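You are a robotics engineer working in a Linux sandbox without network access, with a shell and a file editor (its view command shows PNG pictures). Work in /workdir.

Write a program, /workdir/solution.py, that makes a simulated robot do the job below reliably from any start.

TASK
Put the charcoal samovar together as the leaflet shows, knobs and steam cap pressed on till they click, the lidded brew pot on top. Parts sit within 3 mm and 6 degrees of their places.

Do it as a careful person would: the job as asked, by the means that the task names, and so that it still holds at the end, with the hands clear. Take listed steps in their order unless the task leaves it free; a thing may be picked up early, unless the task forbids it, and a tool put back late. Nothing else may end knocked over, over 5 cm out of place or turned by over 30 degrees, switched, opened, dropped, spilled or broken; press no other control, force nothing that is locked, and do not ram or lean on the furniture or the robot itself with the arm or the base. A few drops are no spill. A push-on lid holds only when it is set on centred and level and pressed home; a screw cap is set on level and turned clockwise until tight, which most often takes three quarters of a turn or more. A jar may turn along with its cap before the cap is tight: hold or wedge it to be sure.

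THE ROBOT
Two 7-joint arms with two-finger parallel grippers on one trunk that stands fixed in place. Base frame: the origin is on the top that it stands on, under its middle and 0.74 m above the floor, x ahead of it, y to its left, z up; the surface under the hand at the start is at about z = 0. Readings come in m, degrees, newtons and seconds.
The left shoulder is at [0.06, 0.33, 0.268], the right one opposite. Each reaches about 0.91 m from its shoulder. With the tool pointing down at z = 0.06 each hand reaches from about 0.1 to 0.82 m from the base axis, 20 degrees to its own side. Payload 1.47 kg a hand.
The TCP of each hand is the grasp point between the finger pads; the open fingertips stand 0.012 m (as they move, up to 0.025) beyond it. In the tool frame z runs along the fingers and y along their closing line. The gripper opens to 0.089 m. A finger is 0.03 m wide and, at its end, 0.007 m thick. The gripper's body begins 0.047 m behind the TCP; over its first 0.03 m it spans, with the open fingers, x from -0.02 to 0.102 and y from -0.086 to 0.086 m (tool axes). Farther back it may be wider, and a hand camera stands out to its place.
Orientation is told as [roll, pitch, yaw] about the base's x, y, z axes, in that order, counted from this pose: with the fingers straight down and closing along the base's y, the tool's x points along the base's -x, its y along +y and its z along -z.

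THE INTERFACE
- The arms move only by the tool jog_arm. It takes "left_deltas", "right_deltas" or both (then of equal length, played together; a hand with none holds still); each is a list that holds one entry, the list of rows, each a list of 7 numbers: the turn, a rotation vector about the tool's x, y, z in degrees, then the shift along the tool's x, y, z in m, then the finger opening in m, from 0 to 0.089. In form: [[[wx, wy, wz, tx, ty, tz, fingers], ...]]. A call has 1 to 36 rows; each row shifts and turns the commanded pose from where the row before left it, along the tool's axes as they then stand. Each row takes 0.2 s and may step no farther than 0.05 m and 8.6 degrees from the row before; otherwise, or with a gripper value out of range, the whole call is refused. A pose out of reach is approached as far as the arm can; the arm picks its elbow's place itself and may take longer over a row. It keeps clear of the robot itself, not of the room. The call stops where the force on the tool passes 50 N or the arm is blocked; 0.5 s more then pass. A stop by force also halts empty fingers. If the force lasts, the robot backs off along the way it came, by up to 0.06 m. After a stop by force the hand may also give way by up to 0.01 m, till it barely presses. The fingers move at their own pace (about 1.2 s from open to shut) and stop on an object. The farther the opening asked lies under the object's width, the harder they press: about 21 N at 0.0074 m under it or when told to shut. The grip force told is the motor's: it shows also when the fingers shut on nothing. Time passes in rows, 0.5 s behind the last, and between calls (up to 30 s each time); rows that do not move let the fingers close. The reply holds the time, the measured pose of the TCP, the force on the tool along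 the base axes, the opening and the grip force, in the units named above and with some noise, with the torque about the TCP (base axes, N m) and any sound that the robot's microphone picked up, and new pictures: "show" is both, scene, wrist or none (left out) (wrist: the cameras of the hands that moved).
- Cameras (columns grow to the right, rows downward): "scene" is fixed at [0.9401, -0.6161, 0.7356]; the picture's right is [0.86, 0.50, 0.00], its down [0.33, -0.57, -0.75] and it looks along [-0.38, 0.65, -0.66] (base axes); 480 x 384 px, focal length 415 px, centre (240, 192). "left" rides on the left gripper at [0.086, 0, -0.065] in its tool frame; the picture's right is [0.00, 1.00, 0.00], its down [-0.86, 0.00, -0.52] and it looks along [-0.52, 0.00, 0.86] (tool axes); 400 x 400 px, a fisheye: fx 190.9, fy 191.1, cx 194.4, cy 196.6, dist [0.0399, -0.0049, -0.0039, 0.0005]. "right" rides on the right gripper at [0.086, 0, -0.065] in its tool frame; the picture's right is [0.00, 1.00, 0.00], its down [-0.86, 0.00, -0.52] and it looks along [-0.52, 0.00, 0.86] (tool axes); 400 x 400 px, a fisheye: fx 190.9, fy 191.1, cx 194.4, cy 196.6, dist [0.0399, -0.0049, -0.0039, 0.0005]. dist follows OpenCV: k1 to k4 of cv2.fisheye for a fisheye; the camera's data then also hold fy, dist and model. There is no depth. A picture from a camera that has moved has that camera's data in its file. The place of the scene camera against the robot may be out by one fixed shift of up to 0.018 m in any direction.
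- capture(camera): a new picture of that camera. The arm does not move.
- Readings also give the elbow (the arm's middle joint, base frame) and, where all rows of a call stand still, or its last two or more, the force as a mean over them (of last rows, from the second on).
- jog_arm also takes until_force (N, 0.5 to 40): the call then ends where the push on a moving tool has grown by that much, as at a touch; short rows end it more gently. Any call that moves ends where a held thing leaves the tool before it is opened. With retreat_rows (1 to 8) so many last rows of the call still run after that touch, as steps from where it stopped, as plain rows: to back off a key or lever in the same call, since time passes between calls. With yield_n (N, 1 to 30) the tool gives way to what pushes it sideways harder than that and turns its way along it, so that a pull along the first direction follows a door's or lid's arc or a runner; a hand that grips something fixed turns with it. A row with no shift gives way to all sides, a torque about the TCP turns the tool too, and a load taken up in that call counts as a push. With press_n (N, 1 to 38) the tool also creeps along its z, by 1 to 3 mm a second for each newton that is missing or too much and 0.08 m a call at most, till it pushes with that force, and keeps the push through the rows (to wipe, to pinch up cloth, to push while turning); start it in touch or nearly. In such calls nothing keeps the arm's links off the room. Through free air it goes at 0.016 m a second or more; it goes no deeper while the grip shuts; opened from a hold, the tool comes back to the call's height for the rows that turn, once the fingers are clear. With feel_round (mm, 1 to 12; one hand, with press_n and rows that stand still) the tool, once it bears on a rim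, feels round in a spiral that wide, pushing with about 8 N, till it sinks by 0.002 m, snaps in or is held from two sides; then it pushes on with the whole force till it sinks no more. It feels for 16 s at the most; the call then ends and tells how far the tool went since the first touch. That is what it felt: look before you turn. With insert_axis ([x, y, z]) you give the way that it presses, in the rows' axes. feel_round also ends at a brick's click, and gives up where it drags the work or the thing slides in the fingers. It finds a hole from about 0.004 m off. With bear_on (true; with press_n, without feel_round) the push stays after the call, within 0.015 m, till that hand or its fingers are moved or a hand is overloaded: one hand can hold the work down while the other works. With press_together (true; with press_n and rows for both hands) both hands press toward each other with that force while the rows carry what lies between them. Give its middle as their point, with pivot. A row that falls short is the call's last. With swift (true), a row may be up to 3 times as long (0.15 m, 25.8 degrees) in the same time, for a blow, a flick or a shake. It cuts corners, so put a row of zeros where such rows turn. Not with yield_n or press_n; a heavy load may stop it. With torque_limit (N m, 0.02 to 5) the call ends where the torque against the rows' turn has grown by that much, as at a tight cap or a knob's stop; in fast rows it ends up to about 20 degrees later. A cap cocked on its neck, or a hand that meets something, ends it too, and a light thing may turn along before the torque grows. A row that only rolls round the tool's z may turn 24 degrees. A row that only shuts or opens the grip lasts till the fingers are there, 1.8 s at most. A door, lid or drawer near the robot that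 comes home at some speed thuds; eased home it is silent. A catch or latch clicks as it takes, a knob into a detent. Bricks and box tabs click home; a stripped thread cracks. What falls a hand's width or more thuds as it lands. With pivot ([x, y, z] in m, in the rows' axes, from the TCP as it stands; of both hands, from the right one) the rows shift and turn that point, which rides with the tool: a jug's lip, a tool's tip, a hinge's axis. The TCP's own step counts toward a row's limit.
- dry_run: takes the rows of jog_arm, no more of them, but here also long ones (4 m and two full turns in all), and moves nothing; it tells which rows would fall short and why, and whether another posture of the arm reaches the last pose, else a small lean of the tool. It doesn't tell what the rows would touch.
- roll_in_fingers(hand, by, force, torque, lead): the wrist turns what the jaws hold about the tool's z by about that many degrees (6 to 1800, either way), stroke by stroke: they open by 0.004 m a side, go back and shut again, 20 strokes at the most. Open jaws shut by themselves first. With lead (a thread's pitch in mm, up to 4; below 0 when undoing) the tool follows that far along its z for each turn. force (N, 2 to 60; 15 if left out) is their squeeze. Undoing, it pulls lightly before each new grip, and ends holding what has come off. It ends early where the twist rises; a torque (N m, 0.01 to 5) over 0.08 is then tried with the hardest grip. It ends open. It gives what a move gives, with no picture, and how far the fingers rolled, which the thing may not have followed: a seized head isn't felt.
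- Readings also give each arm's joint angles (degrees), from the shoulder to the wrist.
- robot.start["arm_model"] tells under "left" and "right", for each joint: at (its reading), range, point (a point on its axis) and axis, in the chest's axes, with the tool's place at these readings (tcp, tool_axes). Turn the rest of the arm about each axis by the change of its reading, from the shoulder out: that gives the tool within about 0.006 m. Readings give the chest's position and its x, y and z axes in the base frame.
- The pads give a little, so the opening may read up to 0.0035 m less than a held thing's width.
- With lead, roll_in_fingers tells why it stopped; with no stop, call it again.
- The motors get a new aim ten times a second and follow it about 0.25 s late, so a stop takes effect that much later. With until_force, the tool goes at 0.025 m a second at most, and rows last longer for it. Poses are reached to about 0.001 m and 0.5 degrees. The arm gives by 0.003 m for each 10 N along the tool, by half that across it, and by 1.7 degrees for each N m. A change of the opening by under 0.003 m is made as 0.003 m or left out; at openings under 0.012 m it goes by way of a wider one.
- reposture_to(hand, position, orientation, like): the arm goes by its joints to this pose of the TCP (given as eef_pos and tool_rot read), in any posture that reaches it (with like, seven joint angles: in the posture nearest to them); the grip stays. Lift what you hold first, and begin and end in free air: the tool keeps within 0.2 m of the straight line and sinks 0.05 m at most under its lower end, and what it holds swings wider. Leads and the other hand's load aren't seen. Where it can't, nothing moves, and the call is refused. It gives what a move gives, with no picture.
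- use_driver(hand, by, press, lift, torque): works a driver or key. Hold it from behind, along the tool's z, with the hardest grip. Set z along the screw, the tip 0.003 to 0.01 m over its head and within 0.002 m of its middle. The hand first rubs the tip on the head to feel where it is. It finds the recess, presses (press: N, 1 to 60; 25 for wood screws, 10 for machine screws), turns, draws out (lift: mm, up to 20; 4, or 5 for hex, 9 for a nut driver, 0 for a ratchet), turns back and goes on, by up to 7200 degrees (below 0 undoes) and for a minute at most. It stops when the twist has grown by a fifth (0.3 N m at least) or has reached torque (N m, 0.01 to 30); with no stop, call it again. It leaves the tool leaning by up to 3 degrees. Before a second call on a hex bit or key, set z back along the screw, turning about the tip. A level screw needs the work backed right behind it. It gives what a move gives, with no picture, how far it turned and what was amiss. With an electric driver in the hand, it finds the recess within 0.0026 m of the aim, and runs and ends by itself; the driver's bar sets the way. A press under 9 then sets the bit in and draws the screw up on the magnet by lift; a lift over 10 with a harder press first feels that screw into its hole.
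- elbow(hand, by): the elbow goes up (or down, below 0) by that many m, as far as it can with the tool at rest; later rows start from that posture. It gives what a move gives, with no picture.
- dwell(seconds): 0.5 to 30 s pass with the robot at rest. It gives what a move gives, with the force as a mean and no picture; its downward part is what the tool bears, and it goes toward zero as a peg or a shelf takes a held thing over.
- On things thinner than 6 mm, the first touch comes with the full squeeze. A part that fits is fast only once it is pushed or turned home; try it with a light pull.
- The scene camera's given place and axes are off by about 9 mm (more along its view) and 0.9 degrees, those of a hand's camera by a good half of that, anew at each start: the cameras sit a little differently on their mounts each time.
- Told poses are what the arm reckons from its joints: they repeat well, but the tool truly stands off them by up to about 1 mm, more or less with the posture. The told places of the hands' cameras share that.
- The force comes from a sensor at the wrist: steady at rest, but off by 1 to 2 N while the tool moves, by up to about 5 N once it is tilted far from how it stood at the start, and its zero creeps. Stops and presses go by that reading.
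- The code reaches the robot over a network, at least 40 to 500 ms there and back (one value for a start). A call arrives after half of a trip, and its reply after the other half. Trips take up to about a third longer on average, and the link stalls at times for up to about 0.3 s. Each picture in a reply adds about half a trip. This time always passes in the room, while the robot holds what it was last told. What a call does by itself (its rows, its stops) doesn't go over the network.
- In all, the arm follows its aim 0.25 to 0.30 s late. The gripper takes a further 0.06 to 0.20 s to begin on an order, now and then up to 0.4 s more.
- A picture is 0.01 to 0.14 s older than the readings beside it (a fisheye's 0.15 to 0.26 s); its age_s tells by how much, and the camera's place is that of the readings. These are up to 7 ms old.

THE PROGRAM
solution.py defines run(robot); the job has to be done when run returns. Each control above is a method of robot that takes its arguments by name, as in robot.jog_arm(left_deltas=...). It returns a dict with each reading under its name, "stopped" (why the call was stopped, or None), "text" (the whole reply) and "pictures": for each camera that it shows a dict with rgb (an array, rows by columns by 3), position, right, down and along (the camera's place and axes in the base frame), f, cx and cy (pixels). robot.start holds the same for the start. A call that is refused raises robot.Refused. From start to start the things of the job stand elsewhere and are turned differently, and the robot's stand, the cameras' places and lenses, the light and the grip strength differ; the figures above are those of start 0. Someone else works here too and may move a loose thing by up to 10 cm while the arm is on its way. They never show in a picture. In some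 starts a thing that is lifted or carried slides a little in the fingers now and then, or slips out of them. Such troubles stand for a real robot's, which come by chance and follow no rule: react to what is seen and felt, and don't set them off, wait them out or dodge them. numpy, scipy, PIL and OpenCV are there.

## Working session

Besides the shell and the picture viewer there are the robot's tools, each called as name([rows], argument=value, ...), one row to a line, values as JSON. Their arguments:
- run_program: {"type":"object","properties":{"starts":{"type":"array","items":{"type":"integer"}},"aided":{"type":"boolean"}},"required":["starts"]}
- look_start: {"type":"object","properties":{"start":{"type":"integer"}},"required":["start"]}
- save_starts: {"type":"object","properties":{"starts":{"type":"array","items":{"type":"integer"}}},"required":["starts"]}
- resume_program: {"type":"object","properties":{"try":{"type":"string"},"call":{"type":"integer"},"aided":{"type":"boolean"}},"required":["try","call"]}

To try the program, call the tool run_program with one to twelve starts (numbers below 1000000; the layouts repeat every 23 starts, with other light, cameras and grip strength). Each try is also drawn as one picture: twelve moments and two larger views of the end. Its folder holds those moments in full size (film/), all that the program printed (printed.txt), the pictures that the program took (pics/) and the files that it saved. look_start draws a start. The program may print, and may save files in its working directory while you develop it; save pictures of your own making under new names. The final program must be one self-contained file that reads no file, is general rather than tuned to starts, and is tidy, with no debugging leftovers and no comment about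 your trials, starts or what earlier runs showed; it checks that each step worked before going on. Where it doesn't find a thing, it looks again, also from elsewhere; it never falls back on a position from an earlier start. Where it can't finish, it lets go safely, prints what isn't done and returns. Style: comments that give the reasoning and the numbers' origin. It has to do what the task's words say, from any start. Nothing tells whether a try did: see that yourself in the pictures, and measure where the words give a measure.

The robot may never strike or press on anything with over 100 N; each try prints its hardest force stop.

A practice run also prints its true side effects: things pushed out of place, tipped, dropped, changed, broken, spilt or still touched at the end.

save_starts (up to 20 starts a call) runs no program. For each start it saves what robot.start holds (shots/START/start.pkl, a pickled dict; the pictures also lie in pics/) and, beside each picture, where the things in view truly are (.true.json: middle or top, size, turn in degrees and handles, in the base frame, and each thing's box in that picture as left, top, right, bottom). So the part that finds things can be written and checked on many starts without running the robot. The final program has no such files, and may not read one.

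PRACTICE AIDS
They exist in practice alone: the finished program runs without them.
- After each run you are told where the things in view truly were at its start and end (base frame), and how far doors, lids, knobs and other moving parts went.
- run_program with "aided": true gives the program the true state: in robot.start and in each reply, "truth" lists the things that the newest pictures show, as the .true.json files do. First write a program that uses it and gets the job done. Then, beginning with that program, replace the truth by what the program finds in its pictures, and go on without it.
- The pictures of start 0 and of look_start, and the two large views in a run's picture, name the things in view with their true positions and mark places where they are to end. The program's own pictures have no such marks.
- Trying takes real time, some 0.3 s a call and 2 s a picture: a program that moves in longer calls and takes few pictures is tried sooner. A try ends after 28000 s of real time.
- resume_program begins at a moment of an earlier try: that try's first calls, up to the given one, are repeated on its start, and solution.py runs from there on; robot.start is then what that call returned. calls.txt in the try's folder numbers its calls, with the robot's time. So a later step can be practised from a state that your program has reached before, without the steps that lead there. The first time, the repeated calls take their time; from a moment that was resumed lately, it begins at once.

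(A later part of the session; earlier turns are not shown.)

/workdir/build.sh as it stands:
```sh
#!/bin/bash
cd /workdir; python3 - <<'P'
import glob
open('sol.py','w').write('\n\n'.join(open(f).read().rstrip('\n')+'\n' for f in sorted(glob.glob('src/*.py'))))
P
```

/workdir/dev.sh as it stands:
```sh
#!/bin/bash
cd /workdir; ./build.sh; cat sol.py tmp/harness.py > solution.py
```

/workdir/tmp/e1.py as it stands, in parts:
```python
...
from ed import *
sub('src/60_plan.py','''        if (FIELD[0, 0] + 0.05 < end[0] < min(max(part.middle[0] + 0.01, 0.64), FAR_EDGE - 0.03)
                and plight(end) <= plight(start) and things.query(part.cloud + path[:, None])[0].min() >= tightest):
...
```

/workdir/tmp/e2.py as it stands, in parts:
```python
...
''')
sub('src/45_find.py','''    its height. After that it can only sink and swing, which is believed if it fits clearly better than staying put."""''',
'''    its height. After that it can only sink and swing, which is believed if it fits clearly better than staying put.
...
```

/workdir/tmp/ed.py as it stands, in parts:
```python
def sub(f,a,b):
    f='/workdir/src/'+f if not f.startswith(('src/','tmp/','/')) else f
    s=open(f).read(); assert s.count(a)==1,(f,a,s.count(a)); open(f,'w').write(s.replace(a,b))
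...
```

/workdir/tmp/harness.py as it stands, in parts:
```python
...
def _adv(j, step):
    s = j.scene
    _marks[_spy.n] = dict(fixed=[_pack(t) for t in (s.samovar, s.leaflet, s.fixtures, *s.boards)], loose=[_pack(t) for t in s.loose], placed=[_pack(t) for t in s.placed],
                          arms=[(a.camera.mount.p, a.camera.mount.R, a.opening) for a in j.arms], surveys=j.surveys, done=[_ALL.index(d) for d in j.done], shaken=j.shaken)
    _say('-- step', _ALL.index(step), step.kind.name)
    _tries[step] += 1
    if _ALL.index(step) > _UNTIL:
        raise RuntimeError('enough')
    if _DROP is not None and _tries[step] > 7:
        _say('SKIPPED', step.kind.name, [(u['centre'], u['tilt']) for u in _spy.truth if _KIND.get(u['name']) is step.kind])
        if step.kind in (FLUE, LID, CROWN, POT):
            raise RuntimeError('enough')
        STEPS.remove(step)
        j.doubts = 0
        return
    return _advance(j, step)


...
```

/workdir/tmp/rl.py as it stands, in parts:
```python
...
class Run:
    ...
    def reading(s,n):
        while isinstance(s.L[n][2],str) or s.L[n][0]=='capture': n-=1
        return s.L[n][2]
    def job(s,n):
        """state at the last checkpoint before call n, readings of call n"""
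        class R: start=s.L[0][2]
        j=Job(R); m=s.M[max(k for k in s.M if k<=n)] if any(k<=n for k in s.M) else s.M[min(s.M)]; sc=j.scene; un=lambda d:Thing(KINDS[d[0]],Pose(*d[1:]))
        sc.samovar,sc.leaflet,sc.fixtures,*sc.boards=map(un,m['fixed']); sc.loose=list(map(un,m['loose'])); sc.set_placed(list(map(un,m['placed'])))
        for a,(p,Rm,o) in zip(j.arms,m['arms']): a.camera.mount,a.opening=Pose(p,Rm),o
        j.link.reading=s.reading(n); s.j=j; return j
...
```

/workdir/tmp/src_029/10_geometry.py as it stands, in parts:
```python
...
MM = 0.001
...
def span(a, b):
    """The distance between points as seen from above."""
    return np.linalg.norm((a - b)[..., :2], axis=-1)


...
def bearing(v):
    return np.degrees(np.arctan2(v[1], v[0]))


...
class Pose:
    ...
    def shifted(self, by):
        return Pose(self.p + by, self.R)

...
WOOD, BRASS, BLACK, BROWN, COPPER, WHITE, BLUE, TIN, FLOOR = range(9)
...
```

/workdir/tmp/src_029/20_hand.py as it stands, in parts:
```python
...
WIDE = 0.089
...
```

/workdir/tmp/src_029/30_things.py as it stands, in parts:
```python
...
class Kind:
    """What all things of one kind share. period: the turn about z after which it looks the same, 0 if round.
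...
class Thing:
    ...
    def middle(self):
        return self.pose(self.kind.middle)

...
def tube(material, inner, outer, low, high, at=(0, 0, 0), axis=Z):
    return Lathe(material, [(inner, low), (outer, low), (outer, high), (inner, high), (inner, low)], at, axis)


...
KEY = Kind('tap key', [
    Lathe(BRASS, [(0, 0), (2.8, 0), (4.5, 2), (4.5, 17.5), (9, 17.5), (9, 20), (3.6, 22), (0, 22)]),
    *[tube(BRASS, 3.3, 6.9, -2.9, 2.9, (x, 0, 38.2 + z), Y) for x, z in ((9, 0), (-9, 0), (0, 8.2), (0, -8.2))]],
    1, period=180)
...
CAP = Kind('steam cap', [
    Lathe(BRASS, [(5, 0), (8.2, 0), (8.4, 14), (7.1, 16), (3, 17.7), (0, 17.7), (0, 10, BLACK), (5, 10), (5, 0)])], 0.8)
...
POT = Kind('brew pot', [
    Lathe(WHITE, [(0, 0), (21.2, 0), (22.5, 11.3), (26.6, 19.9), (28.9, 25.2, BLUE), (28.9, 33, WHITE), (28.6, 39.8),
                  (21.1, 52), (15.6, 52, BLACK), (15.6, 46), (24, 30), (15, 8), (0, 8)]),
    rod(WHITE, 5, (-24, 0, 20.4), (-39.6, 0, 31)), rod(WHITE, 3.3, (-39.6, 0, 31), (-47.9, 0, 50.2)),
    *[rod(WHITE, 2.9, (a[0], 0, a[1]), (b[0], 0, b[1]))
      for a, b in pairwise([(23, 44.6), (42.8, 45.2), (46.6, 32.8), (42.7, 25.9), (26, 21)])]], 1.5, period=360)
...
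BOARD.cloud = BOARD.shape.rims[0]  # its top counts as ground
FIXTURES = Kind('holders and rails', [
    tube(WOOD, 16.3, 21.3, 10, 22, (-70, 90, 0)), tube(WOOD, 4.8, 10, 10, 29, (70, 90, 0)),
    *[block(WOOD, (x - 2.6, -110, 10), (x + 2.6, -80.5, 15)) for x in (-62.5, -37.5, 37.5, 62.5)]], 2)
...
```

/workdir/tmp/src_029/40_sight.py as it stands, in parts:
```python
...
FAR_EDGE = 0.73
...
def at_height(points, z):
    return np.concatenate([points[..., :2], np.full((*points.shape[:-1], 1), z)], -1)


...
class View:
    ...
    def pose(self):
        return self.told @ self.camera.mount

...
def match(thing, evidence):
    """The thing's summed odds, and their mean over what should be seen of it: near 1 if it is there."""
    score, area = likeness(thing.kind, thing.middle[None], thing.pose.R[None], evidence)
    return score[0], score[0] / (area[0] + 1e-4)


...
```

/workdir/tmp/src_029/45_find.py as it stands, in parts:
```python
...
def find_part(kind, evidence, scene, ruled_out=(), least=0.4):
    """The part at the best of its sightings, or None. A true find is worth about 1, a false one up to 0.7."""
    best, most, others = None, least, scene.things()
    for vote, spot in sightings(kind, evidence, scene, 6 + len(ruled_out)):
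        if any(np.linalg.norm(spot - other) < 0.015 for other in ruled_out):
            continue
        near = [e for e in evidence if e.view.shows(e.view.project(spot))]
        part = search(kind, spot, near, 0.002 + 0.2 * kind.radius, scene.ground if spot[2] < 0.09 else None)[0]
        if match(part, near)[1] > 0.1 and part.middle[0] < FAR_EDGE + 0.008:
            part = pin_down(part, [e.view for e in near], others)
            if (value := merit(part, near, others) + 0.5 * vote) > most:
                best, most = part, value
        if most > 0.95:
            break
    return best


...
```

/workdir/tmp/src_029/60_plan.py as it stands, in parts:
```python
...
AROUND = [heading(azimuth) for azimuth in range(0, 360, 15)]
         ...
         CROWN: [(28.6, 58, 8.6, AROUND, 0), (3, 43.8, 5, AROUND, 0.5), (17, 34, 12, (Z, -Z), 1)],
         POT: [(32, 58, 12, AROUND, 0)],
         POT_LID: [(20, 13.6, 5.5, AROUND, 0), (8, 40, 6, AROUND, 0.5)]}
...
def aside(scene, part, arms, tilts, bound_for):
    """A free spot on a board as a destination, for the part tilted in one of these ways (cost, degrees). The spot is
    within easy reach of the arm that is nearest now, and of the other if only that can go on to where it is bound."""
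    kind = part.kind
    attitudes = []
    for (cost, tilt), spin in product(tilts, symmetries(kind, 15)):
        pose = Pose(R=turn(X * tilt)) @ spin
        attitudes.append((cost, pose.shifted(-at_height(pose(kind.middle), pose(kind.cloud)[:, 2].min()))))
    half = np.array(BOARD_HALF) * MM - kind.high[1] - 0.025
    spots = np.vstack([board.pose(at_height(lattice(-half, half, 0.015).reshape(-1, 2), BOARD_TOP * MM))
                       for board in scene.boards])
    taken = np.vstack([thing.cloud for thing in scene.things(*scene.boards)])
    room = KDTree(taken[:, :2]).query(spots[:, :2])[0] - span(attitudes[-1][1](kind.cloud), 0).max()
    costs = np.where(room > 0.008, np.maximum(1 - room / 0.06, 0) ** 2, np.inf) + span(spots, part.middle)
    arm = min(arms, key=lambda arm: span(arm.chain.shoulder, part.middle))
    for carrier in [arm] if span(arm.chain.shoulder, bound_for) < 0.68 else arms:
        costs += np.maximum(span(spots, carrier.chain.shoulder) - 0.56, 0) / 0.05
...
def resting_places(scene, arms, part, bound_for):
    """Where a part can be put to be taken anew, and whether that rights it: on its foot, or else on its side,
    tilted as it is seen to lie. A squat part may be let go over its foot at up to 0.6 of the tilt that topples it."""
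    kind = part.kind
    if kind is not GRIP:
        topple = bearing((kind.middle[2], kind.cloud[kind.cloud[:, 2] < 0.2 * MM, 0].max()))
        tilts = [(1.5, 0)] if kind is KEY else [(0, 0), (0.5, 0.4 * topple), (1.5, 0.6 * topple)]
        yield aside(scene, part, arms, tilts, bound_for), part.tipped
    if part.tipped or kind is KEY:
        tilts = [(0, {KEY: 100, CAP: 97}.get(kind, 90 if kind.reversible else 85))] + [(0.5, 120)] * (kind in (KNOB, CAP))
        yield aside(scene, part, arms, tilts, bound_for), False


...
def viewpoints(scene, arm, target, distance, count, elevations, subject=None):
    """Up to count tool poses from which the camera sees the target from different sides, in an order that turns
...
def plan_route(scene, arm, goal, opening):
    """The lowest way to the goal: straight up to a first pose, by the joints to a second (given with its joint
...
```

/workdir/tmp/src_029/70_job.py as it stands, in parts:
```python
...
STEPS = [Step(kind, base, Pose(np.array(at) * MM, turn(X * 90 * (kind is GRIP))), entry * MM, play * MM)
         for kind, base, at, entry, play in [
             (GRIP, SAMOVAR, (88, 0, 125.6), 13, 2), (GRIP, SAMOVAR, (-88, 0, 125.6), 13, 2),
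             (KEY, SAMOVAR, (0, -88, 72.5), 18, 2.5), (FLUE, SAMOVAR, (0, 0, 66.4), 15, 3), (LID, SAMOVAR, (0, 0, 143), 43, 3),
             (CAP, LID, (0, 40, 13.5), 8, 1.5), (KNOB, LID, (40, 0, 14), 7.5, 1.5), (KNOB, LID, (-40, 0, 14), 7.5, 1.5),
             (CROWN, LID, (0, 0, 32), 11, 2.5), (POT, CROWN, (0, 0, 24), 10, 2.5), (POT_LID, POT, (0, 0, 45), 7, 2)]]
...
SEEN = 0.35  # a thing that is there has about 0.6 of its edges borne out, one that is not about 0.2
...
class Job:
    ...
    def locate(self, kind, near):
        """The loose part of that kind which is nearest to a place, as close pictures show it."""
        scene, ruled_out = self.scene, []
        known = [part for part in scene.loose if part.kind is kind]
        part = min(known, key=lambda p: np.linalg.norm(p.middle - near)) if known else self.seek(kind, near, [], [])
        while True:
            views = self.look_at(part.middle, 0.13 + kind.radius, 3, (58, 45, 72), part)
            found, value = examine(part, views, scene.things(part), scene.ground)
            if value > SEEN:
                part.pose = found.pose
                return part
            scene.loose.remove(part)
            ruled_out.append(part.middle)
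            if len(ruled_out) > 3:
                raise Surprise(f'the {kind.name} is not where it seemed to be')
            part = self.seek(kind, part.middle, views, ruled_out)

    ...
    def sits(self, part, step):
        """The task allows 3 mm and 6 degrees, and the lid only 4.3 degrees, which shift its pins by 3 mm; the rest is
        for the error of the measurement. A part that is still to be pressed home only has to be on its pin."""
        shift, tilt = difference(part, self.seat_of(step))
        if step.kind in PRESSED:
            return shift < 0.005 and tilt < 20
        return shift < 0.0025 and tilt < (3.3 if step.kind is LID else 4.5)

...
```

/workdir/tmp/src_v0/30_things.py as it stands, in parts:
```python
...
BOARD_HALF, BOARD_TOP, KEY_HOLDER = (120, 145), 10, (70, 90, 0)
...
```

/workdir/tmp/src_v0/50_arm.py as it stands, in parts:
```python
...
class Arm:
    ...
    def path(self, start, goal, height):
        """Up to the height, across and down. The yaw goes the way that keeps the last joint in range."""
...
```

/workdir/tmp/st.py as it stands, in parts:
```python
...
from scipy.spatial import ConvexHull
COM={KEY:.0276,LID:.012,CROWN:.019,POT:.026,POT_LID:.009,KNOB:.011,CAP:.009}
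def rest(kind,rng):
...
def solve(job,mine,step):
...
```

View /workdir/tmp/a.png

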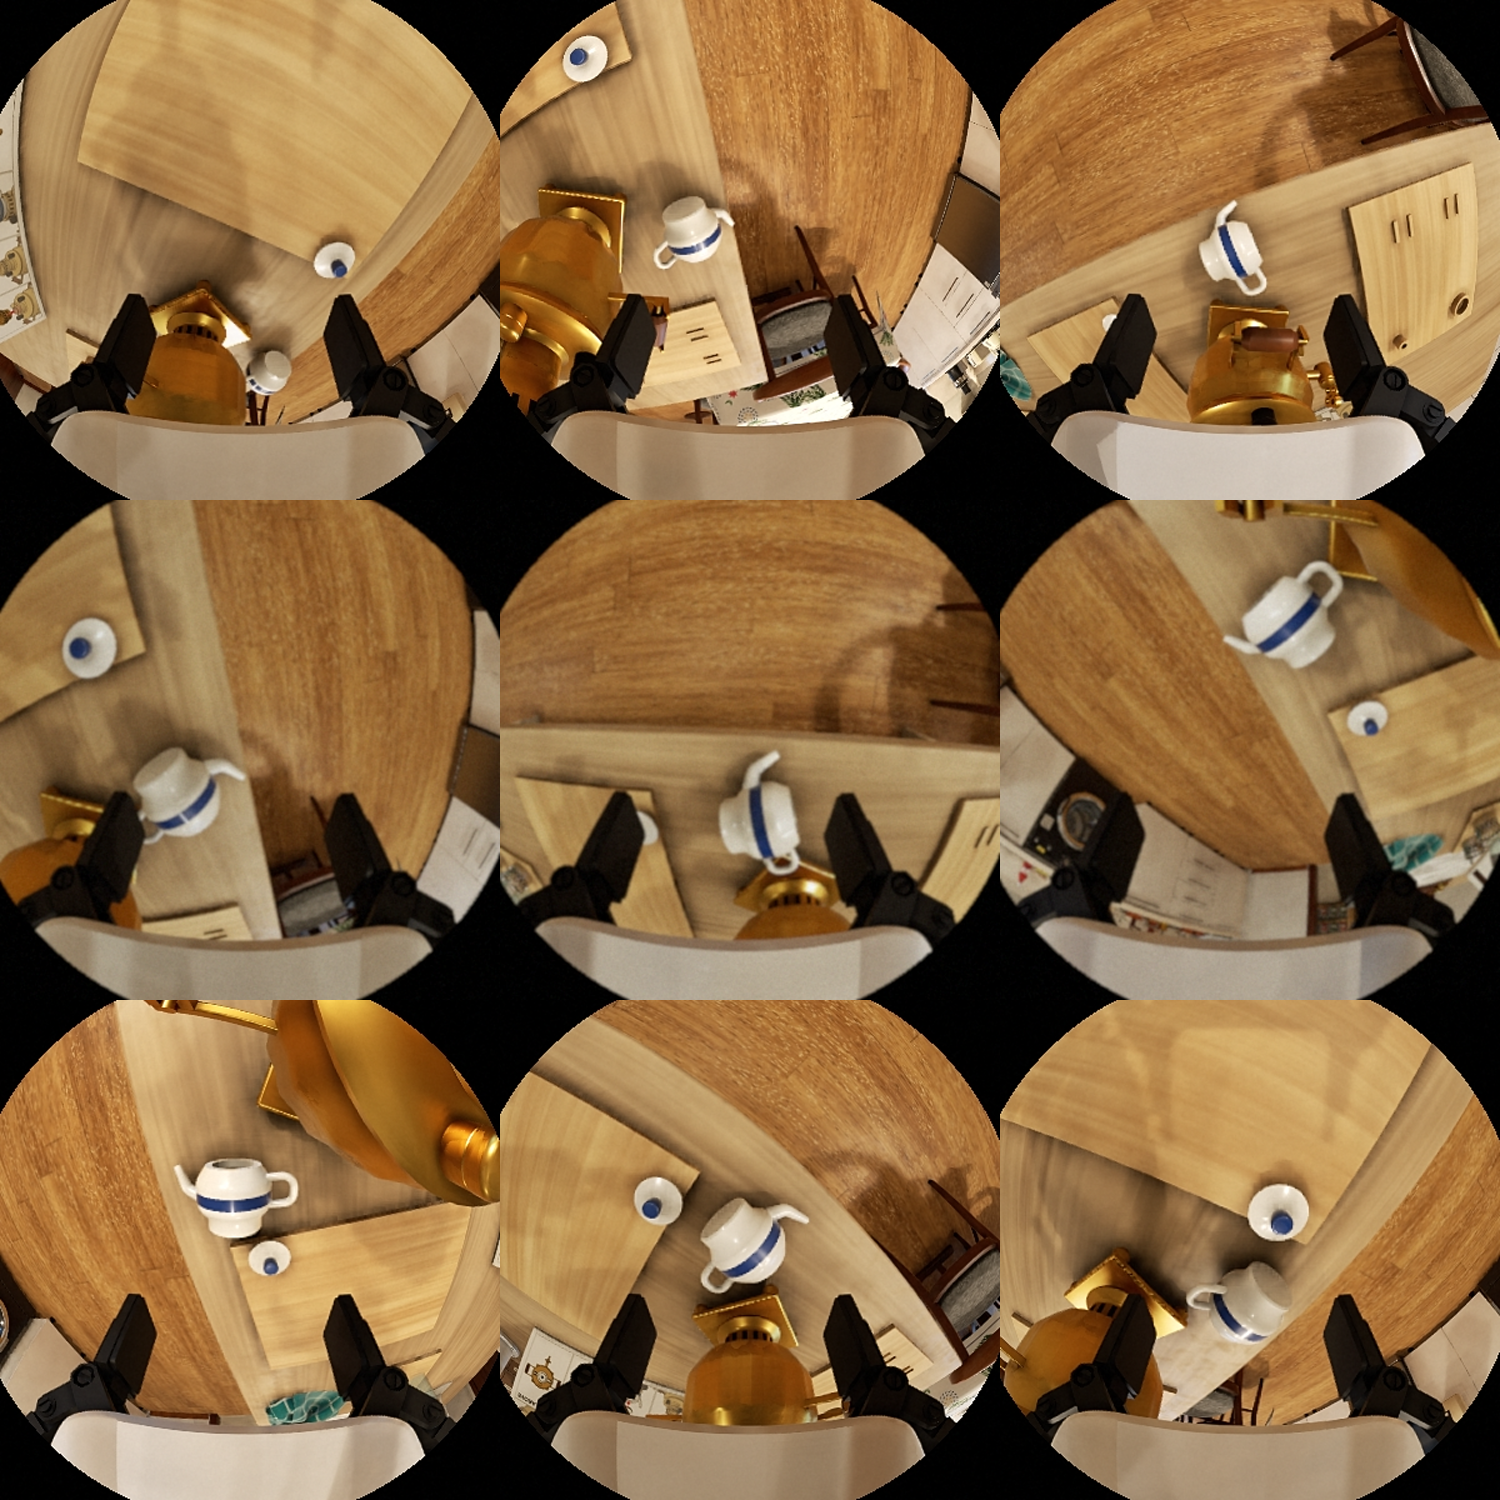

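```bash
cd /workdir; python3 - <<'E'
import sys; sys.path.insert(0,'tmp')
from ed import *
sub('src/60_plan.py',"POT: [(32, 58, 12, AROUND, 0)],","POT: [(32, 58, 12, AROUND, 0), (26, 52, 12, (Z, -Z), 1)],")
sub('src/60_plan.py',"""        attitudes.append((cost, pose.shifted(-at_height(pose(kind.middle), pose(kind.cloud)[:, 2].min()))))
""","""        # A lying pot is rolled by 30 degrees, till spout or handle touch down; level, they are in the fingers' way.
        if kind is not POT or tilt < 45 or 0.4 < abs(pose.R[2, 0]) < 0.6:
            attitudes.append((cost, pose.shifted(-at_height(pose(kind.middle), pose(kind.cloud)[:, 2].min()))))
""")
sub('src/60_plan.py',"{KEY: 100, CAP: 97}","{KEY: 100, CAP: 97, POT: 90}")
sub('src/45_find.py',"""        if match(part, near)[1] > 0.1 and part.middle[0] < FAR_EDGE + 0.008:
""","""        # The key's empty holder has the size of the cap and nearly its colour.
        mimic = kind is CAP and span(part.middle, scene.fixtures.pose(KEY_HOLDER * MM)) < 0.012
        if match(part, near)[1] > 0.1 and part.middle[0] < FAR_EDGE + 0.008 and not mimic:
""")
sub('src/30_things.py',"""FIXTURES = Kind('holders and rails', [
    tube(WOOD, 16.3, 21.3, 10, 22, (-70, 90, 0)), tube(WOOD, 4.8, 10, 10, 29, (70, 90, 0)),""","""KEY_HOLDER = np.array([70, 90, 0])
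FIXTURES = Kind('holders and rails', [
    tube(WOOD, 16.3, 21.3, 10, 22, (-70, 90, 0)), tube(WOOD, 4.8, 10, 10, 29, KEY_HOLDER),""")
sub('src/70_job.py',"""            if value > SEEN:
                part.pose = found.pose
""","""            # On its vent the cap hardly shows, brass on brass; there the pressing finger will tell.
            if value > SEEN or kind is CAP and np.linalg.norm(found.middle - kind.middle - near) < 0.003:
                part.pose = found.pose
""")
sub('src/70_job.py',"""            return shift < 0.005 and tilt < 20
""","""            return shift < (0.005 if tilt < 20 else 0.003)
""")
E
./build.sh; sed -i 's/POT:.026,/POT:.029,/' tmp/st.py
cat > tmp/x2.py <<'E'
from rl import *
from st import solve
r=Run('029_start75')
for n in (1287,1308,1358,1408,1428):
    j=r.job(n); sc=j.scene; part=next(p for p in sc.loose if p.kind is POT)
    print(n,(part.middle*1e3).round(),'up in pot',part.pose.R[2].round(2),'axis',round(bearing(part.pose.axis)),flush=True)
    t=time.time(); print('   ',solve(j,part,STEPS[9]),round(time.time()-t),flush=True)
E
./py tmp/x2.py
```

```text
1287 [690.  13.  29.] up in pot [ 0.46 -0.89 -0.02] axis -87Traceback (most recent call last):
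  File "/workdir/tmp/x2.py", line 7, in <module>
    t=time.time(); print('   ',solve(j,part,STEPS[9]),round(time.time()-t),flush=True)
      ^^^^
NameError: name 'time' is not defined. Did you forget to import 'time'?
```

```bash
cd /workdir; sed -i '1a import time' tmp/x2.py; (./py tmp/st.py 9 0 16 > tmp/st9.txt 2>&1 &) ; timeout 560 ./py tmp/x2.py; cat tmp/st9.txt
```

```text
1287 [690.  13.  29.] up in pot [ 0.46 -0.89 -0.02] axis -87
    (True, ['R>l1.8/w58/42/42/t90', 'R>l1.1/w58/31/31/t90', 'R>l1.5/w58/61/30/t0', 'l0.0/w58/0/0/t0']) 7
1308 [676.  39.  29.] up in pot [ 0.27 -0.96 -0.02] axis -73
    (True, ['R>l2.1/w52/5/10/t90', 'R>l1.1/w58/31/31/t90', 'R>l1.5/w58/61/30/t0', 'l0.0/w58/0/0/t0']) 7
1358 [676.  33.  30.] up in pot [ 0.25 -0.97  0.  ] axis -89
    (True, ['R>l2.4/w52/6/10/t90', 'R>l1.1/w58/31/31/t90', 'R>l1.5/w58/61/30/t0', 'l0.0/w58/0/0/t0']) 7
1408 [658.  54.  29.] up in pot [ 0.28 -0.96 -0.02] axis -89
    (True, ['R>l2.0/w52/4/10/t90', 'R>l1.1/w58/31/31/t90', 'R>l1.5/w58/61/30/t0', 'l0.1/w58/0/0/t0']) 7
1428 [640.  63.  29.] up in pot [ 0.25 -0.97 -0.  ] axis -100
    (True, ['R>l2.4/w52/5/20/t90', 'R>l1.1/w58/31/31/t90', 'R>l1.5/w58/61/30/t0', 'l0.1/w58/0/0/t0']) 7
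OK   9 0 L9 brew pot at [588. 144.  38.] sam 183 tilt 73 R>r1.4/w52/17/10/t90 R>l2.3/w58/48/50/t0 l0.1/w58/0/0/t0 7s
OK   9 1 L16 brew pot at [486.   5.  28.] sam 121 tilt 73 R>r4.1/w58/32/56/t24 l0.1/w58/0/0/t0 4s
OK   9 2 L0 brew pot at [500. 141.  26.] sam 138 tilt 180 R>l1.8/w58/30/61/t90 R>l1.9/w58/52/40/t0 l0.0/w58/0/0/t0 5s
OK   9 3 L7 brew pot at [465. 296.  38.] sam 353 tilt 73 R>l1.2/w58/55/20/t0 l0.0/w58/0/0/t0 1s
OK   9 4 L14 brew pot at [632.  76.  28.] sam 133 tilt 73 R>l2.1/w52/17/30/t90 R>l2.2/w58/48/37/t16 l0.1/w58/0/0/t0 9s
OK   9 5 L21 brew pot at [578.  18.  26.] sam 115 tilt 0 r1.1/w58/10/10/t0 5s
```

```bash
cd /workdir; cat > tmp/x3.py <<'E'
from rl import *
np.set_printoptions(precision=3,suppress=True,linewidth=200)
r=Run('029_start75'); j=r.job(1308); sc=j.scene; part=next(p for p in sc.loose if p.kind is POT)
for n in range(1304,1322): 
    l=r.L[n]; print(n,l[0],{k:(np.round(v,3).tolist() if k in('position','orientation') else v) for k,v in l[1].items() if k in('hand','position','orientation','camera')}, l[2] if isinstance(l[2],str) else np.round(l[2].get('right_eef_pos',[0]),3))
j.link.reading=r.reading(1308)
arm=j.arms[1]; print(arm.pose.p, arm.pose.axis)
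for a in j.arms:
    for pose in viewpoints(sc,a,part.middle,0.13+POT.radius,3,(58,45,72),part):
        try: x=plan_route(sc,a,pose,WIDE); print(a.name,pose.p,pose.axis,'ok',x[0].p,x[1].p)
        except Trouble as e: print(a.name,pose.p,pose.axis,e, a.chain.solve(pose))
E
./py tmp/x3.py; cat tmp/st9.txt; head -3 runs/029_start75/calls.txt; grep -n "^ *128[5-9]" runs/029_start75/calls.txt | cut -c1-150
```

```text
1304 jog_arm {} [ 0.687 -0.086  0.051]
1305 jog_arm {} [ 0.678 -0.048  0.028]
1306 jog_arm {} [ 0.678 -0.048  0.029]
1307 jog_arm {} [ 0.678 -0.011  0.028]
1308 jog_arm {} [ 0.686 -0.05   0.049]
1309 jog_arm {} [ 0.707 -0.154  0.25 ]
1310 jog_arm {} [ 0.707 -0.154  0.249]
1311 reposture_to {'hand': 'right', 'position': [0.32, -0.48, 0.37], 'orientation': [35.0, 0.0, 180.0]} [ 0.32 -0.48  0.37]
1312 reposture_to {'hand': 'left', 'position': [0.532, 0.22, 0.25], 'orientation': [0.0, 0.0, 40.0]} [ 0.32 -0.48  0.37]
1313 jog_arm {} [ 0.32 -0.48  0.37]
1314 capture {'camera': 'left'} [0]
1315 jog_arm {} [ 0.32 -0.48  0.37]
1316 reposture_to {'hand': 'left', 'position': [0.61, 0.206, 0.25], 'orientation': [0.0, 0.0, 120.0]} [ 0.32 -0.48  0.37]
1317 jog_arm {} [ 0.32 -0.48  0.37]
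1318 capture {'camera': 'left'} [0]
1319 jog_arm {} [ 0.32 -0.48  0.37]
1320 reposture_to {'hand': 'left', 'position': [0.637, 0.239, 0.25], 'orientation': [0.0, 0.0, 160.0]} [ 0.32  -0.479  0.37 ]
1321 jog_arm {} [ 0.32  -0.479  0.37 ]
[ 0.686 -0.05   0.049] [-0.178  0.865 -0.47 ]
left [0.664 0.039 0.122] [ 0.  0. -1.] ok [0.32 0.48 0.37] [0.664 0.039 0.247]
left [0.688 0.034 0.122] [ 0.  0. -1.] ok [0.32 0.48 0.37] [0.661 0.047 0.247]
left [0.679 0.051 0.122] [ 0.  0. -1.] ok [0.32 0.48 0.37] [0.679 0.051 0.247]
right [0.664 0.039 0.122] [ 0.  0. -1.] the right arm finds no free way [  31.383   60.198    0.      42.493   -0.001   77.307 -148.607]
right [0.706 0.048 0.105] [ 0.222  0.133 -0.966] the right arm finds no free way [30.352 53.907  0.    61.133  0.171 49.959 30.27 ]
right [0.687 0.034 0.138] [ 0.222  0.133 -0.966] the right arm finds no free way [ 30.077  45.452   0.     70.295   0.267  49.254 129.94 ]
OK   9 0 L9 brew pot at [588. 144.  38.] sam 183 tilt 73 R>r1.4/w52/17/10/t90 R>l2.3/w58/48/50/t0 l0.1/w58/0/0/t0 7s
OK   9 1 L16 brew pot at [486.   5.  28.] sam 121 tilt 73 R>r4.1/w58/32/56/t24 l0.1/w58/0/0/t0 4s
OK   9 2 L0 brew pot at [500. 141.  26.] sam 138 tilt 180 R>l1.8/w58/30/61/t90 R>l1.9/w58/52/40/t0 l0.0/w58/0/0/t0 5s
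OK   9 3 L7 brew pot at [465. 296.  38.] sam 353 tilt 73 R>l1.2/w58/55/20/t0 l0.0/w58/0/0/t0 1s
OK   9 4 L14 brew pot at [632.  76.  28.] sam 133 tilt 73 R>l2.1/w52/17/30/t90 R>l2.2/w58/48/37/t16 l0.1/w58/0/0/t0 9s
OK   9 5 L21 brew pot at [578.  18.  26.] sam 115 tilt 0 r1.1/w58/10/10/t0 5s
1 3.1 s reposture_to
2 4.7 s reposture_to
3 4.8 s capture
1285:1285 2756.8 s jog_arm
1286:1286 2761.8 s jog_arm
1287:1287 2763.8 s jog_arm
1288:1288 2767.1 s jog_arm
1289:1289 2769.1 s jog_arm
```

```bash
cd /workdir; ps aux | grep -c "st.py"; ps aux --sort=-%cpu | head -4 | cut -c1-150; sleep 100; cat tmp/st9.txt | tail -n +7
```

```text
2
USER       PID %CPU %MEM    VSZ   RSS TTY      STAT START   TIME COMMAND
root         1  0.3  0.3  67272 15084 ?        S<Ll Jan01   5:50 /process_api --firecracker-init --addr 0.0.0.0:2024 --max-ws-buffer-size 32768 --bloc
FAIL 9 6 L5 brew pot at [708. 146.  28.] sam 149 tilt 73 S>l37/15[5s] S>l37/15[6s] S>l37/25[4s] R>l2.5/w52/22/40/t90 R>l1.2/w52/0/0/t90 R>l2.1/w58/48/34/t16 LOOP 34s
OK   9 7 L12 brew pot at [503. 402.  36.] sam 318 tilt 180 R>l1.6/w58/40/52/t90 R>l1.1/w58/30/30/t90 R>l1.9/w58/56/40/t0 l0.0/w58/0/0/t0 7s
FAIL 9 8 L19 brew pot at [693.  65.  28.] sam 104 tilt 73 S>l57/45[9s] S>l37/60[7s] S>r37/45[11s] S>l37/60[7s] S>r37/45[11s] S>l37/60[6s] LOOP 67s
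OK   9 9 L3 brew pot at [610.  73.  28.] sam 122 tilt 73 R>l2.8/w58/37/47/t16 l0.2/w58/10/10/t0 5s
OK   9 10 L10 brew pot at [617. -59.  28.] sam 112 tilt 73 R>l1.5/w58/45/30/t0 l0.0/w58/0/0/t0 1s
```

```bash
cd /workdir; pkill -f tmp/st.py; ./dev.sh; cat >> solution.py <<'E'
_RESUME = ('/workdir/runs/029_start75/marks.pkl', 1287)
_DROP = {10: 0.02}
E
tail -3 solution.py
```

```text
            _pickle.dump(_marks, open('marks.pkl', 'wb'))
_RESUME = ('/workdir/runs/029_start75/marks.pkl', 1287)
_DROP = {10: 0.02}
```

resume_program(try="029_start75", call=1287, aided=true)

```text
start 75: the program ran to its end; ended at 3243 s after 190 calls; force stops 0; side effects: none; picture: runs/030_start75/film.png
truly, at the start (base frame, m): charcoal samovar middle [0.558, -0.053, 0.075], turned -29.0 degrees; copper flue middle [0.561, -0.257, 0.07], turned 166.0 degrees; ring lid middle [0.448, 0.216, 0.026], turned 34.0 degrees; tap key middle [0.624, -0.221, 0.037], turned 176.0 degrees; wooden grip middle [0.432, -0.222, 0.019], turned 89.0 degrees; wooden grip middle [0.531, -0.414, 0.019], turned 34.0 degrees; samovar crown middle [0.515, 0.358, 0.023], turned 108.0 degrees; little brew pot middle [0.597, 0.212, 0.036], turned 14.0 degrees; brew pot lid middle [0.644, 0.128, 0.023], turned 7.0 degrees; black lid knob middle [0.384, -0.3, 0.011], turned 21.0 degrees; black lid knob middle [0.432, -0.305, 0.021], turned 13.0 degrees; steam cap middle [0.609, -0.405, 0.019], turned -133.0 degrees; polishing board middle [0.54, -0.315, 0.015], turned 90.0 degrees; samovar leaflet middle [0.223, -0.002, 0.133], turned 100.0 degrees
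truly, at the end (base frame, m): charcoal samovar middle [0.558, -0.053, 0.075], turned -28.0 degrees; ring lid middle [0.572, -0.028, 0.159], turned -28.0 degrees; tap key middle [0.53, -0.105, 0.099], turned -29.0 degrees; wooden grip middle [0.649, -0.069, 0.126], turned 152.0 degrees; wooden grip middle [0.494, 0.013, 0.126], turned -28.0 degrees; samovar crown middle [0.572, -0.028, 0.192], turned 92.0 degrees; little brew pot middle [0.588, 0.266, 0.036], turned 113.0 degrees; brew pot lid middle [0.644, 0.128, 0.023], turned 7.0 degrees; black lid knob middle [0.607, -0.047, 0.167], turned 148.0 degrees; steam cap middle [0.591, 0.007, 0.165], turned -147.0 degrees; drying board middle [0.529, 0.225, 0.005], turned 94.0 degrees; glass holder middle [0.422, 0.508, 0.038], turned 90.0 degrees; teal cloth middle [0.621, 0.576, 0.018], its own corners [[0.64, 0.57, 0.001], [0.684, 0.505, 0.015], [0.633, 0.473, 0.009], [0.545, 0.656, 0.001]], 30% lying open; gilt-rimmed glass middle [0.338, 0.535, 0.051], turned 90.0 degrees; glass board middle [0.38, 0.57, 0.005], turned 90.0 degrees; glass holder middle [0.422, 0.628, 0.038], turned 90.0 degrees
0.5] deg 1.0 d[-1.5  1.7  0.5] tilt 1.0/0
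[1397  3042s] CHECKED
[1397  3042s] plan brew pot ASIDE tilt 90 left cost 2.2 lean 4 10 w 52.00000000000001 open 72 64 gcost 1.40
[1407  3071s]   rest share 0.57 moved [0.2 0.1 0.1] [-0.1  0.6  0.5] d[-0.4 -0.2  0.9] tilt 90.6/90 yaw-0.5
[1408  3073s]   taken w 52.0 grip 27.0 hover d[-0.6  0.4  1. ] tilt 90.8/90 yaw-0.1
[1412  3088s]   load share 0.44 moved [0.3 0.  1.1] [-0.1 -0.2 -0.1] d[ 0.  -0.4  0.6] tilt 90.1/90 yaw-0.2
[1414  3093s]     touch 3 short by [0.7 0.  7.9] F [-0.4 -0.3  1.3]
[1416  3097s]   put aside [604.2 252.4  38.8] tilt 90
[1416  3097s] -- step 9 brew pot
[1429  3121s] examine brew pot [601.4 254.2  38.9] merit 0.73 d[-0.6  0.2 -0.1] tilt 90.1/90 yaw0.4
[1429  3121s] plan brew pot ASIDE tilt 90 left cost 1.2 lean 38 31 w 58.0 open 78 70 gcost 0.35
[1437  3138s]   rest share 0.33 moved [ 1.3 -0.1 -0.1] [-0.1 -0.2 -0. ] d[-1.4  1.7  1.8] tilt 90.2/90 yaw0.2
[1438  3140s]   taken w 56.8 grip 27.1 hover d[-4.3  2.2 -0.1] tilt 90.1/90 yaw0.5
[1442  3159s]   load share 0.54 moved [ 0.5 -0.   1.2] [-0.   1.7 -0.3] d[ 1.  -2.1  1. ] tilt 91.4/89 yaw2.4
[1444  3164s]     touch 3 short by [ 0.8 -0.7 13. ] F [0.  0.  1.8]
[1446  3167s]   put aside [472.3 198.5  43.9] tilt 90
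[1446  3167s] -- step 9 brew pot
[1459  3200s] examine brew pot [465.9 196.1  39.2] merit 0.76 d[-0.1 -0.9  0.2] tilt 68.8/69 yaw0.1
[1459  3200s] plan brew pot ASIDE tilt 0 left cost 0.8 lean 39 30 w 58.0 open 78 70 gcost 0.00
[1468  3218s]   rest share 0.52 moved [ 1.2  0.  -0.5] [ 1.3 -1.1  2.1] d[ 1.  -0.1  0.8] tilt 70.0/70 yaw-0.9
[1469  3220s]   taken w 56.5 grip 27.5 hover d[ 0.2 -1.1  1.2] tilt 68.8/70 yaw0.9
[1473  3235s]   load share 0.52 moved [0. 0. 0.] [0. 0. 0.] d[-0.5 -0.4 -0.1] tilt 0.1/2 yaw1.1
[1475  3240s]     touch 3 short by [1. 0. 9.] F [-0.2 -0.5  1.3]
[1477  3243s]   put aside [588.6 266.4  37. ] tilt 0
[1477  3243s] -- step 9 brew pot
[1477  3243s] SKIPPED brew pot [([0.587, 0.267, 0.07], 2)]
Traceback (most recent call last):
  File "solution.py", line 2372, in run
    _run(_spy)
    ~~~~^^^^^^
  File "solution.py", line 2186, in run
    job.work()
    ~~~~~~~~^^
  File "solution.py", line 2174, in work
    self.advance(step)
    ~~~~~~~~~~~~^^^^^^
  File "solution.py", line 2326, in _adv
    raise RuntimeError('enough')
RuntimeError: enough

[1477  3243s] END {'jog_arm': array([ 101. ,  325.8, 3091.3]), 'reposture_to': array([ 45. , 142.4, 152.1]), 'capture': array([44. , 28.1,  0. ])} pictures 44 cpu 69
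```

```bash
cd /workdir; grep -v "track\|sits True" runs/030_start75/printed.txt | cut -c1-170 | head -24; sed -i 's/_tries\[step\] > 7/_tries[step] > 12/' tmp/harness.py; ./dev.sh; cat >> solution.py <<'E'
_RESUME = ('/workdir/runs/030_start75/marks.pkl', 1477)
_DROP = {10: 0.02}
E
```

```text
[1287     0s] -- step 9 brew pot
[1300  2802s] examine brew pot [676.2  14.1  29. ] merit 0.67 d[-0.8  2.1  1. ] tilt 90.9/90 yaw0.1
[1300  2802s] NO PLAN
[1300  2802s] SHOVE brew pot right lean 62 [ 0. 37.  0.]
[1307  2846s] -- step 9 brew pot
Trying again: the right arm finds no free way.
[1307  2846s] -- step 9 brew pot
Trying again: the right arm finds no free way.
[1307  2846s] -- step 9 brew pot
Trying again: the right arm finds no free way.
[1357  2920s] REFOUND [571.3 -25.2  -0. ] [[0.58, 3723.01], [0.51, 311.22]] d[-0.1  2.7 -0. ] yaw-0.1
[1357  2920s]    REVIEW brew pot [676.4  32.4  29.3] tilt 89
[1357  2920s]    REVIEW pot lid [644.5 126.5  22.9] tilt 1
[1357  2920s] -- step 9 brew pot
[1368  2970s] examine brew pot [676.4  35.   29. ] merit 0.76 d[-0.6  2.   1. ] tilt 90.8/90 yaw-0.1
[1397  3042s] CHECKED
[1397  3042s] plan brew pot ASIDE tilt 90 left cost 2.2 lean 4 10 w 52.00000000000001 open 72 64 gcost 1.40
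[1407  3071s]   rest share 0.57 moved [0.2 0.1 0.1] [-0.1  0.6  0.5] d[-0.4 -0.2  0.9] tilt 90.6/90 yaw-0.5
[1408  3073s]   taken w 52.0 grip 27.0 hover d[-0.6  0.4  1. ] tilt 90.8/90 yaw-0.1
[1412  3088s]   load share 0.44 moved [0.3 0.  1.1] [-0.1 -0.2 -0.1] d[ 0.  -0.4  0.6] tilt 90.1/90 yaw-0.2
[1414  3093s]     touch 3 short by [0.7 0.  7.9] F [-0.4 -0.3  1.3]
[1416  3097s]   put aside [604.2 252.4  38.8] tilt 90
[1416  3097s] -- step 9 brew pot
[1429  3121s] examine brew pot [601.4 254.2  38.9] merit 0.73 d[-0.6  0.2 -0.1] tilt 90.1/90 yaw0.4
```

resume_program(try="030_start75", call=1477, aided=true)

```text
start 75: the program ran to its end; ended at 3856 s after 216 calls; force stops 0; side effects: none; picture: runs/031_start75/film.png
truly, at the start (base frame, m): charcoal samovar middle [0.558, -0.053, 0.075], turned -29.0 degrees; copper flue middle [0.561, -0.257, 0.07], turned 166.0 degrees; ring lid middle [0.448, 0.216, 0.026], turned 34.0 degrees; tap key middle [0.624, -0.221, 0.037], turned 176.0 degrees; wooden grip middle [0.432, -0.222, 0.019], turned 89.0 degrees; wooden grip middle [0.531, -0.414, 0.019], turned 34.0 degrees; samovar crown middle [0.515, 0.358, 0.023], turned 108.0 degrees; little brew pot middle [0.597, 0.212, 0.036], turned 14.0 degrees; brew pot lid middle [0.644, 0.128, 0.023], turned 7.0 degrees; black lid knob middle [0.384, -0.3, 0.011], turned 21.0 degrees; black lid knob middle [0.432, -0.305, 0.021], turned 13.0 degrees; steam cap middle [0.609, -0.405, 0.019], turned -133.0 degrees; polishing board middle [0.54, -0.315, 0.015], turned 90.0 degrees; samovar leaflet middle [0.223, -0.002, 0.133], turned 100.0 degrees
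truly, at the end (base frame, m): charcoal samovar middle [0.558, -0.053, 0.075], turned -28.0 degrees; ring lid middle [0.572, -0.028, 0.159], turned -28.0 degrees; tap key middle [0.53, -0.105, 0.099], turned -29.0 degrees; wooden grip middle [0.649, -0.069, 0.126], turned 152.0 degrees; wooden grip middle [0.494, 0.013, 0.126], turned -28.0 degrees; samovar crown middle [0.572, -0.029, 0.192], turned 91.0 degrees; little brew pot middle [0.572, -0.029, 0.225], turned -33.0 degrees; brew pot lid middle [0.573, -0.029, 0.257], turned -178.0 degrees; black lid knob middle [0.607, -0.047, 0.167], turned 148.0 degrees; steam cap middle [0.591, 0.007, 0.165], turned -147.0 degrees; gilt-rimmed glass middle [0.338, 0.535, 0.051], turned 90.0 degrees; glass holder middle [0.422, 0.508, 0.038], turned 90.0 degrees; gilt-rimmed glass middle [0.338, 0.655, 0.051], turned 90.0 degrees; glass board middle [0.38, 0.57, 0.005], turned 90.0 degrees; glass holder middle [0.422, 0.628, 0.038], turned 90.0 degrees

[1588  3532s] plan pot lid ASIDE tilt 85 left cost 2.4 lean 0 45 w 40.0 open 60 52 gcost 0.60
[1598  3567s]   rest share 0.70 moved [-0.2  0.6  0. ] [-0.2  0.   0. ] d[-0.1 -0.9 -0.1] tilt 129.6/130
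[1599  3569s]   taken w 40.0 grip 27.3 hover d[-0.1  0.3 -0.1] tilt 129.6/130
[1603  3589s]   load share 0.51 moved [ 0.3 -0.4  0.1] [ 0.   0.4 -0. ] d[ 0.1 -0.2 -0.3] tilt 85.0/85
[1605  3594s]     touch 3 short by [-0.2  0.3  8.2] F [0.2 0.  1.3]
[1607  3597s]   put aside [483.5 146.2  30.6] tilt 85
[1607  3597s] -- step 10 pot lid
[1620  3643s] examine pot lid [451.4 131.9  28. ] merit 0.29 d[2.4 2.9 5. ] tilt 106.7/0
[1620  3643s] SOUGHT pot lid [449.3 128.2  23. ]
[1632  3687s] examine pot lid [449.4 128.2  23. ] merit 0.81 d[ 0.4 -0.8 -0. ]
[1632  3687s] plan pot lid seat right cost 0.0 lean 0 0 w 13.6 open 34 26 gcost 0.00
[1645  3717s]   rest share 0.53 moved [0.2 0.3 0. ] [-0.1  0.  -0. ] d[ 0.1  0.8 -0. ] tilt 0.3/0
[1646  3719s]   taken w 14.0 grip 28.0 hover d[ 0.3  0.6 -0. ]
[1650  3730s]   load share 0.50 moved [0. 0. 0.] [0. 0. 0.] d[-0.8  2.1 -0.6]
[1650  3730s]   track True [[0.55, 1488.26], [0.45, 84.42]] d[ 0.3  2.3 -0. ] yaw-0.1
[1652  3734s]   load share 0.52 moved [0. 0. 0.] [0. 0. 0.] d[-1.1  1.5 -0. ]
[1652  3734s]   track True [[0.54, 1507.18], [0.52, 89.84]] d[ 0.5  2.5 -0. ] yaw-0.1
[1656  3741s]     touch 3 short by [ 0.  -0.5  7.9] F [-0.6 -2.1 -1.6]
[1663  3754s]   track True [[0.52, 2808.47], [0.43, 188.12]] d[ 0.6  2.2 -0. ] yaw-0.2
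[1663  3754s]   sits True [-0.   0.3  0.4] deg 0.4 d[-0.5  2.   0.4] tilt 0.4/0
[1663  3754s] DONE pot lid cpu 47
[1671  3781s]   track True [[0.53, 1543.43], [0.37, 242.86]] d[ 0.2  2.4 -0. ] yaw-0.3
[1671  3781s]   sits True [-1.1  0.3  0.7] deg 1.1 d[-0.7  2.4  0.3] yaw0.2 tilt -1.0
[1679  3808s]   track True [[0.49, 1118.75], [0.45, 243.4]] d[-0.1  1.7 -0. ] yaw-0.2
[1679  3808s]   sits True [ 1.  -0.6  0.5] deg 1.1 d[0.4 1.3 0.1] yaw0.8 tilt -0.4
[1687  3837s]   track True [[0.53, 1359.06], [0.5, 250.77]] d[-0.3  2.  -0. ] yaw-0.1
[1687  3837s]   sits True [-0.4  0.7 -0.3] deg 2.4 d[-0.4  2.2 -0.1] tilt 1.6/0 yaw-0.9
[1692  3849s]   track True [[0.51, 2800.04], [0.45, 189.89]] d[ 0.2  2.5 -0. ] yaw-0.2
[1692  3849s]   sits True [0.4 0.2 1.2] deg 1.0 d[-0.5  2.   1.2] tilt 1.0/0
[1692  3849s] CHECKED
[1693  3856s] END {'jog_arm': array([ 113. ,  406.3, 3676.6]), 'reposture_to': array([ 50. , 160.8, 177.3]), 'capture': array([52. , 31.6,  0. ]), 'dwell': array([1. , 2. , 2.1])} pictures 52 cpu 59
```

```bash
cd /workdir; cut -c1-170 runs/031_start75/printed.txt | head -48
```

```text
[1477     0s] -- step 9 brew pot
[1487  3258s] examine brew pot [587.6 265.8  36. ] merit 0.74 d[-0.4 -0.2 -0. ] yaw-0.2
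[1487  3258s] plan brew pot seat left cost 0.0 lean 0 0 w 58.0 open 78 70 gcost 0.00
[1493  3270s]   rest share 0.71 moved [-0.   0.7 -0.1] [ 0.4 -0.4  0.1] d[-0.3 -0.3  0.1] tilt 0.2/0 yaw0.5
[1494  3272s]   taken w 58.0 grip 26.9 hover d[ 0.2  0.5 -0. ] yaw0.5
[1498  3280s]   load share 0.32 moved [0. 0. 0.] [0. 0. 0.] d[ 0.6  0.5 -0.1] tilt 0.1/0 yaw0.6
[1498  3280s]   track True [[0.65, 1110.11], [0.62, 90.07]] d[-0.3 -0.3 -0. ] yaw-0.2
[1501  3284s]   load share 0.39 moved [ 0.3 -0.1  6.8] [ 0.  11.9 -1.4] d[-0.1  0.3 -7. ] tilt 12.0/0 yaw1.7
[1501  3284s]   track True [[0.65, 990.45], [0.65, 82.01]] d[-0.3 -0.2 -0. ] yaw-0.2
[1504  3291s]     touch 3 short by [ 0.4 -0.4  6. ] F [-0.5  0.   0.5]
[1511  3302s]   track True [[0.58, 2087.78], [0.63, 252.5]] d[ 0.6 -0.1 -0. ] yaw-0.2
[1511  3302s]   sits True [ 0.9 -1.  -0.3] deg 4.1 d[ 0.4 -0.9 -0.3] tilt 0.2/0 yaw-0.4
[1511  3302s] DONE brew pot cpu 10
[1511  3302s] -- step 10 pot lid
[1522  3345s] examine pot lid [644.2 126.9  23. ] merit 0.82 d[ 0.2 -1.1  0. ]
[1522  3345s] plan pot lid seat left cost 0.0 lean 0 0 w 13.6 open 34 26 gcost 0.00
[1532  3371s]   rest share 0.71 moved [-0.5  0.5 -0. ] [-0.2  0.1 -0. ] d[-0.8 -1.2  0. ] tilt 0.7/0
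[1533  3372s]   taken w 14.0 grip 28.0 hover d[-0.6 -0.3  0. ]
[1537  3381s] HEARD thud
[1540  3384s] DROPPED pot lid from [ -0.2  19.4 283.9] to [(array([-16. , 125.3,  13. ]), 130)]
Trying again: dropped for practice.
[1540  3384s] -- step 10 pot lid
[1547  3396s] examine pot lid [580.9  -3.4 239.3] merit 0.00 d[-36.1 -93.4 226.3] tilt 82.9/130
[1547  3396s] SOUGHT pot lid [617.6  89.7  11.4]
[1558  3442s] examine pot lid [616.7  89.5  12.9] merit 0.72 d[-0.3 -0.5 -0.1] tilt 129.6/130
[1566  3464s]   track True [[0.65, 1963.98], [0.65, 354.27]] d[-0.5 -0.2 -0. ] yaw-0.3
[1566  3464s]   sits True [-0.3  0.6  0.5] deg 0.1 d[-0.5 -0.2  0.1] yaw-0.4 tilt -0.0
[1574  3491s]   track True [[0.59, 1404.02], [0.54, 227.68]] d[ 0.2 -0.5 -0. ] yaw-0.2
[1574  3491s]   sits True [-0.3 -0.8  1. ] deg 0.5 d[-0.6 -0.4  0.6] yaw0.2 tilt 0.3
[1583  3521s]   track True [[0.53, 1343.86], [0.53, 246.57]] d[ 0.   2.2 -0. ] yaw-0.2
[1583  3521s]   sits True [ 0.   0.2 -0. ] deg 1.9 d[-0.   1.9  0.1] tilt 0.7/0 yaw-1.0
[1588  3532s]   track True [[0.53, 2250.79], [0.48, 239.87]] d[ 0.2  3.4 -0. ] yaw0.2
[1588  3532s]   sits True [ 1.4 -1.3  1.5] deg 4.0 d[0.2 2.2 1.5] tilt 0.2/0 yaw0.1
[1588  3532s] CHECKED
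[1588  3532s] plan pot lid ASIDE tilt 85 left cost 2.4 lean 0 45 w 40.0 open 60 52 gcost 0.60
[1598  3567s]   rest share 0.70 moved [-0.2  0.6  0. ] [-0.2  0.   0. ] d[-0.1 -0.9 -0.1] tilt 129.6/130
[1599  3569s]   taken w 40.0 grip 27.3 hover d[-0.1  0.3 -0.1] tilt 129.6/130
[1603  3589s]   load share 0.51 moved [ 0.3 -0.4  0.1] [ 0.   0.4 -0. ] d[ 0.1 -0.2 -0.3] tilt 85.0/85
[1605  3594s]     touch 3 short by [-0.2  0.3  8.2] F [0.2 0.  1.3]
[1607  3597s]   put aside [483.5 146.2  30.6] tilt 85
[1607  3597s] -- step 10 pot lid
[1620  3643s] examine pot lid [451.4 131.9  28. ] merit 0.29 d[2.4 2.9 5. ] tilt 106.7/0
[1620  3643s] SOUGHT pot lid [449.3 128.2  23. ]
[1632  3687s] examine pot lid [449.4 128.2  23. ] merit 0.81 d[ 0.4 -0.8 -0. ]
[1632  3687s] plan pot lid seat right cost 0.0 lean 0 0 w 13.6 open 34 26 gcost 0.00
[1645  3717s]   rest share 0.53 moved [0.2 0.3 0. ] [-0.1  0.  -0. ] d[ 0.1  0.8 -0. ] tilt 0.3/0
[1646  3719s]   taken w 14.0 grip 28.0 hover d[ 0.3  0.6 -0. ]
[1650  3730s]   load share 0.50 moved [0. 0. 0.] [0. 0. 0.] d[-0.8  2.1 -0.6]
```

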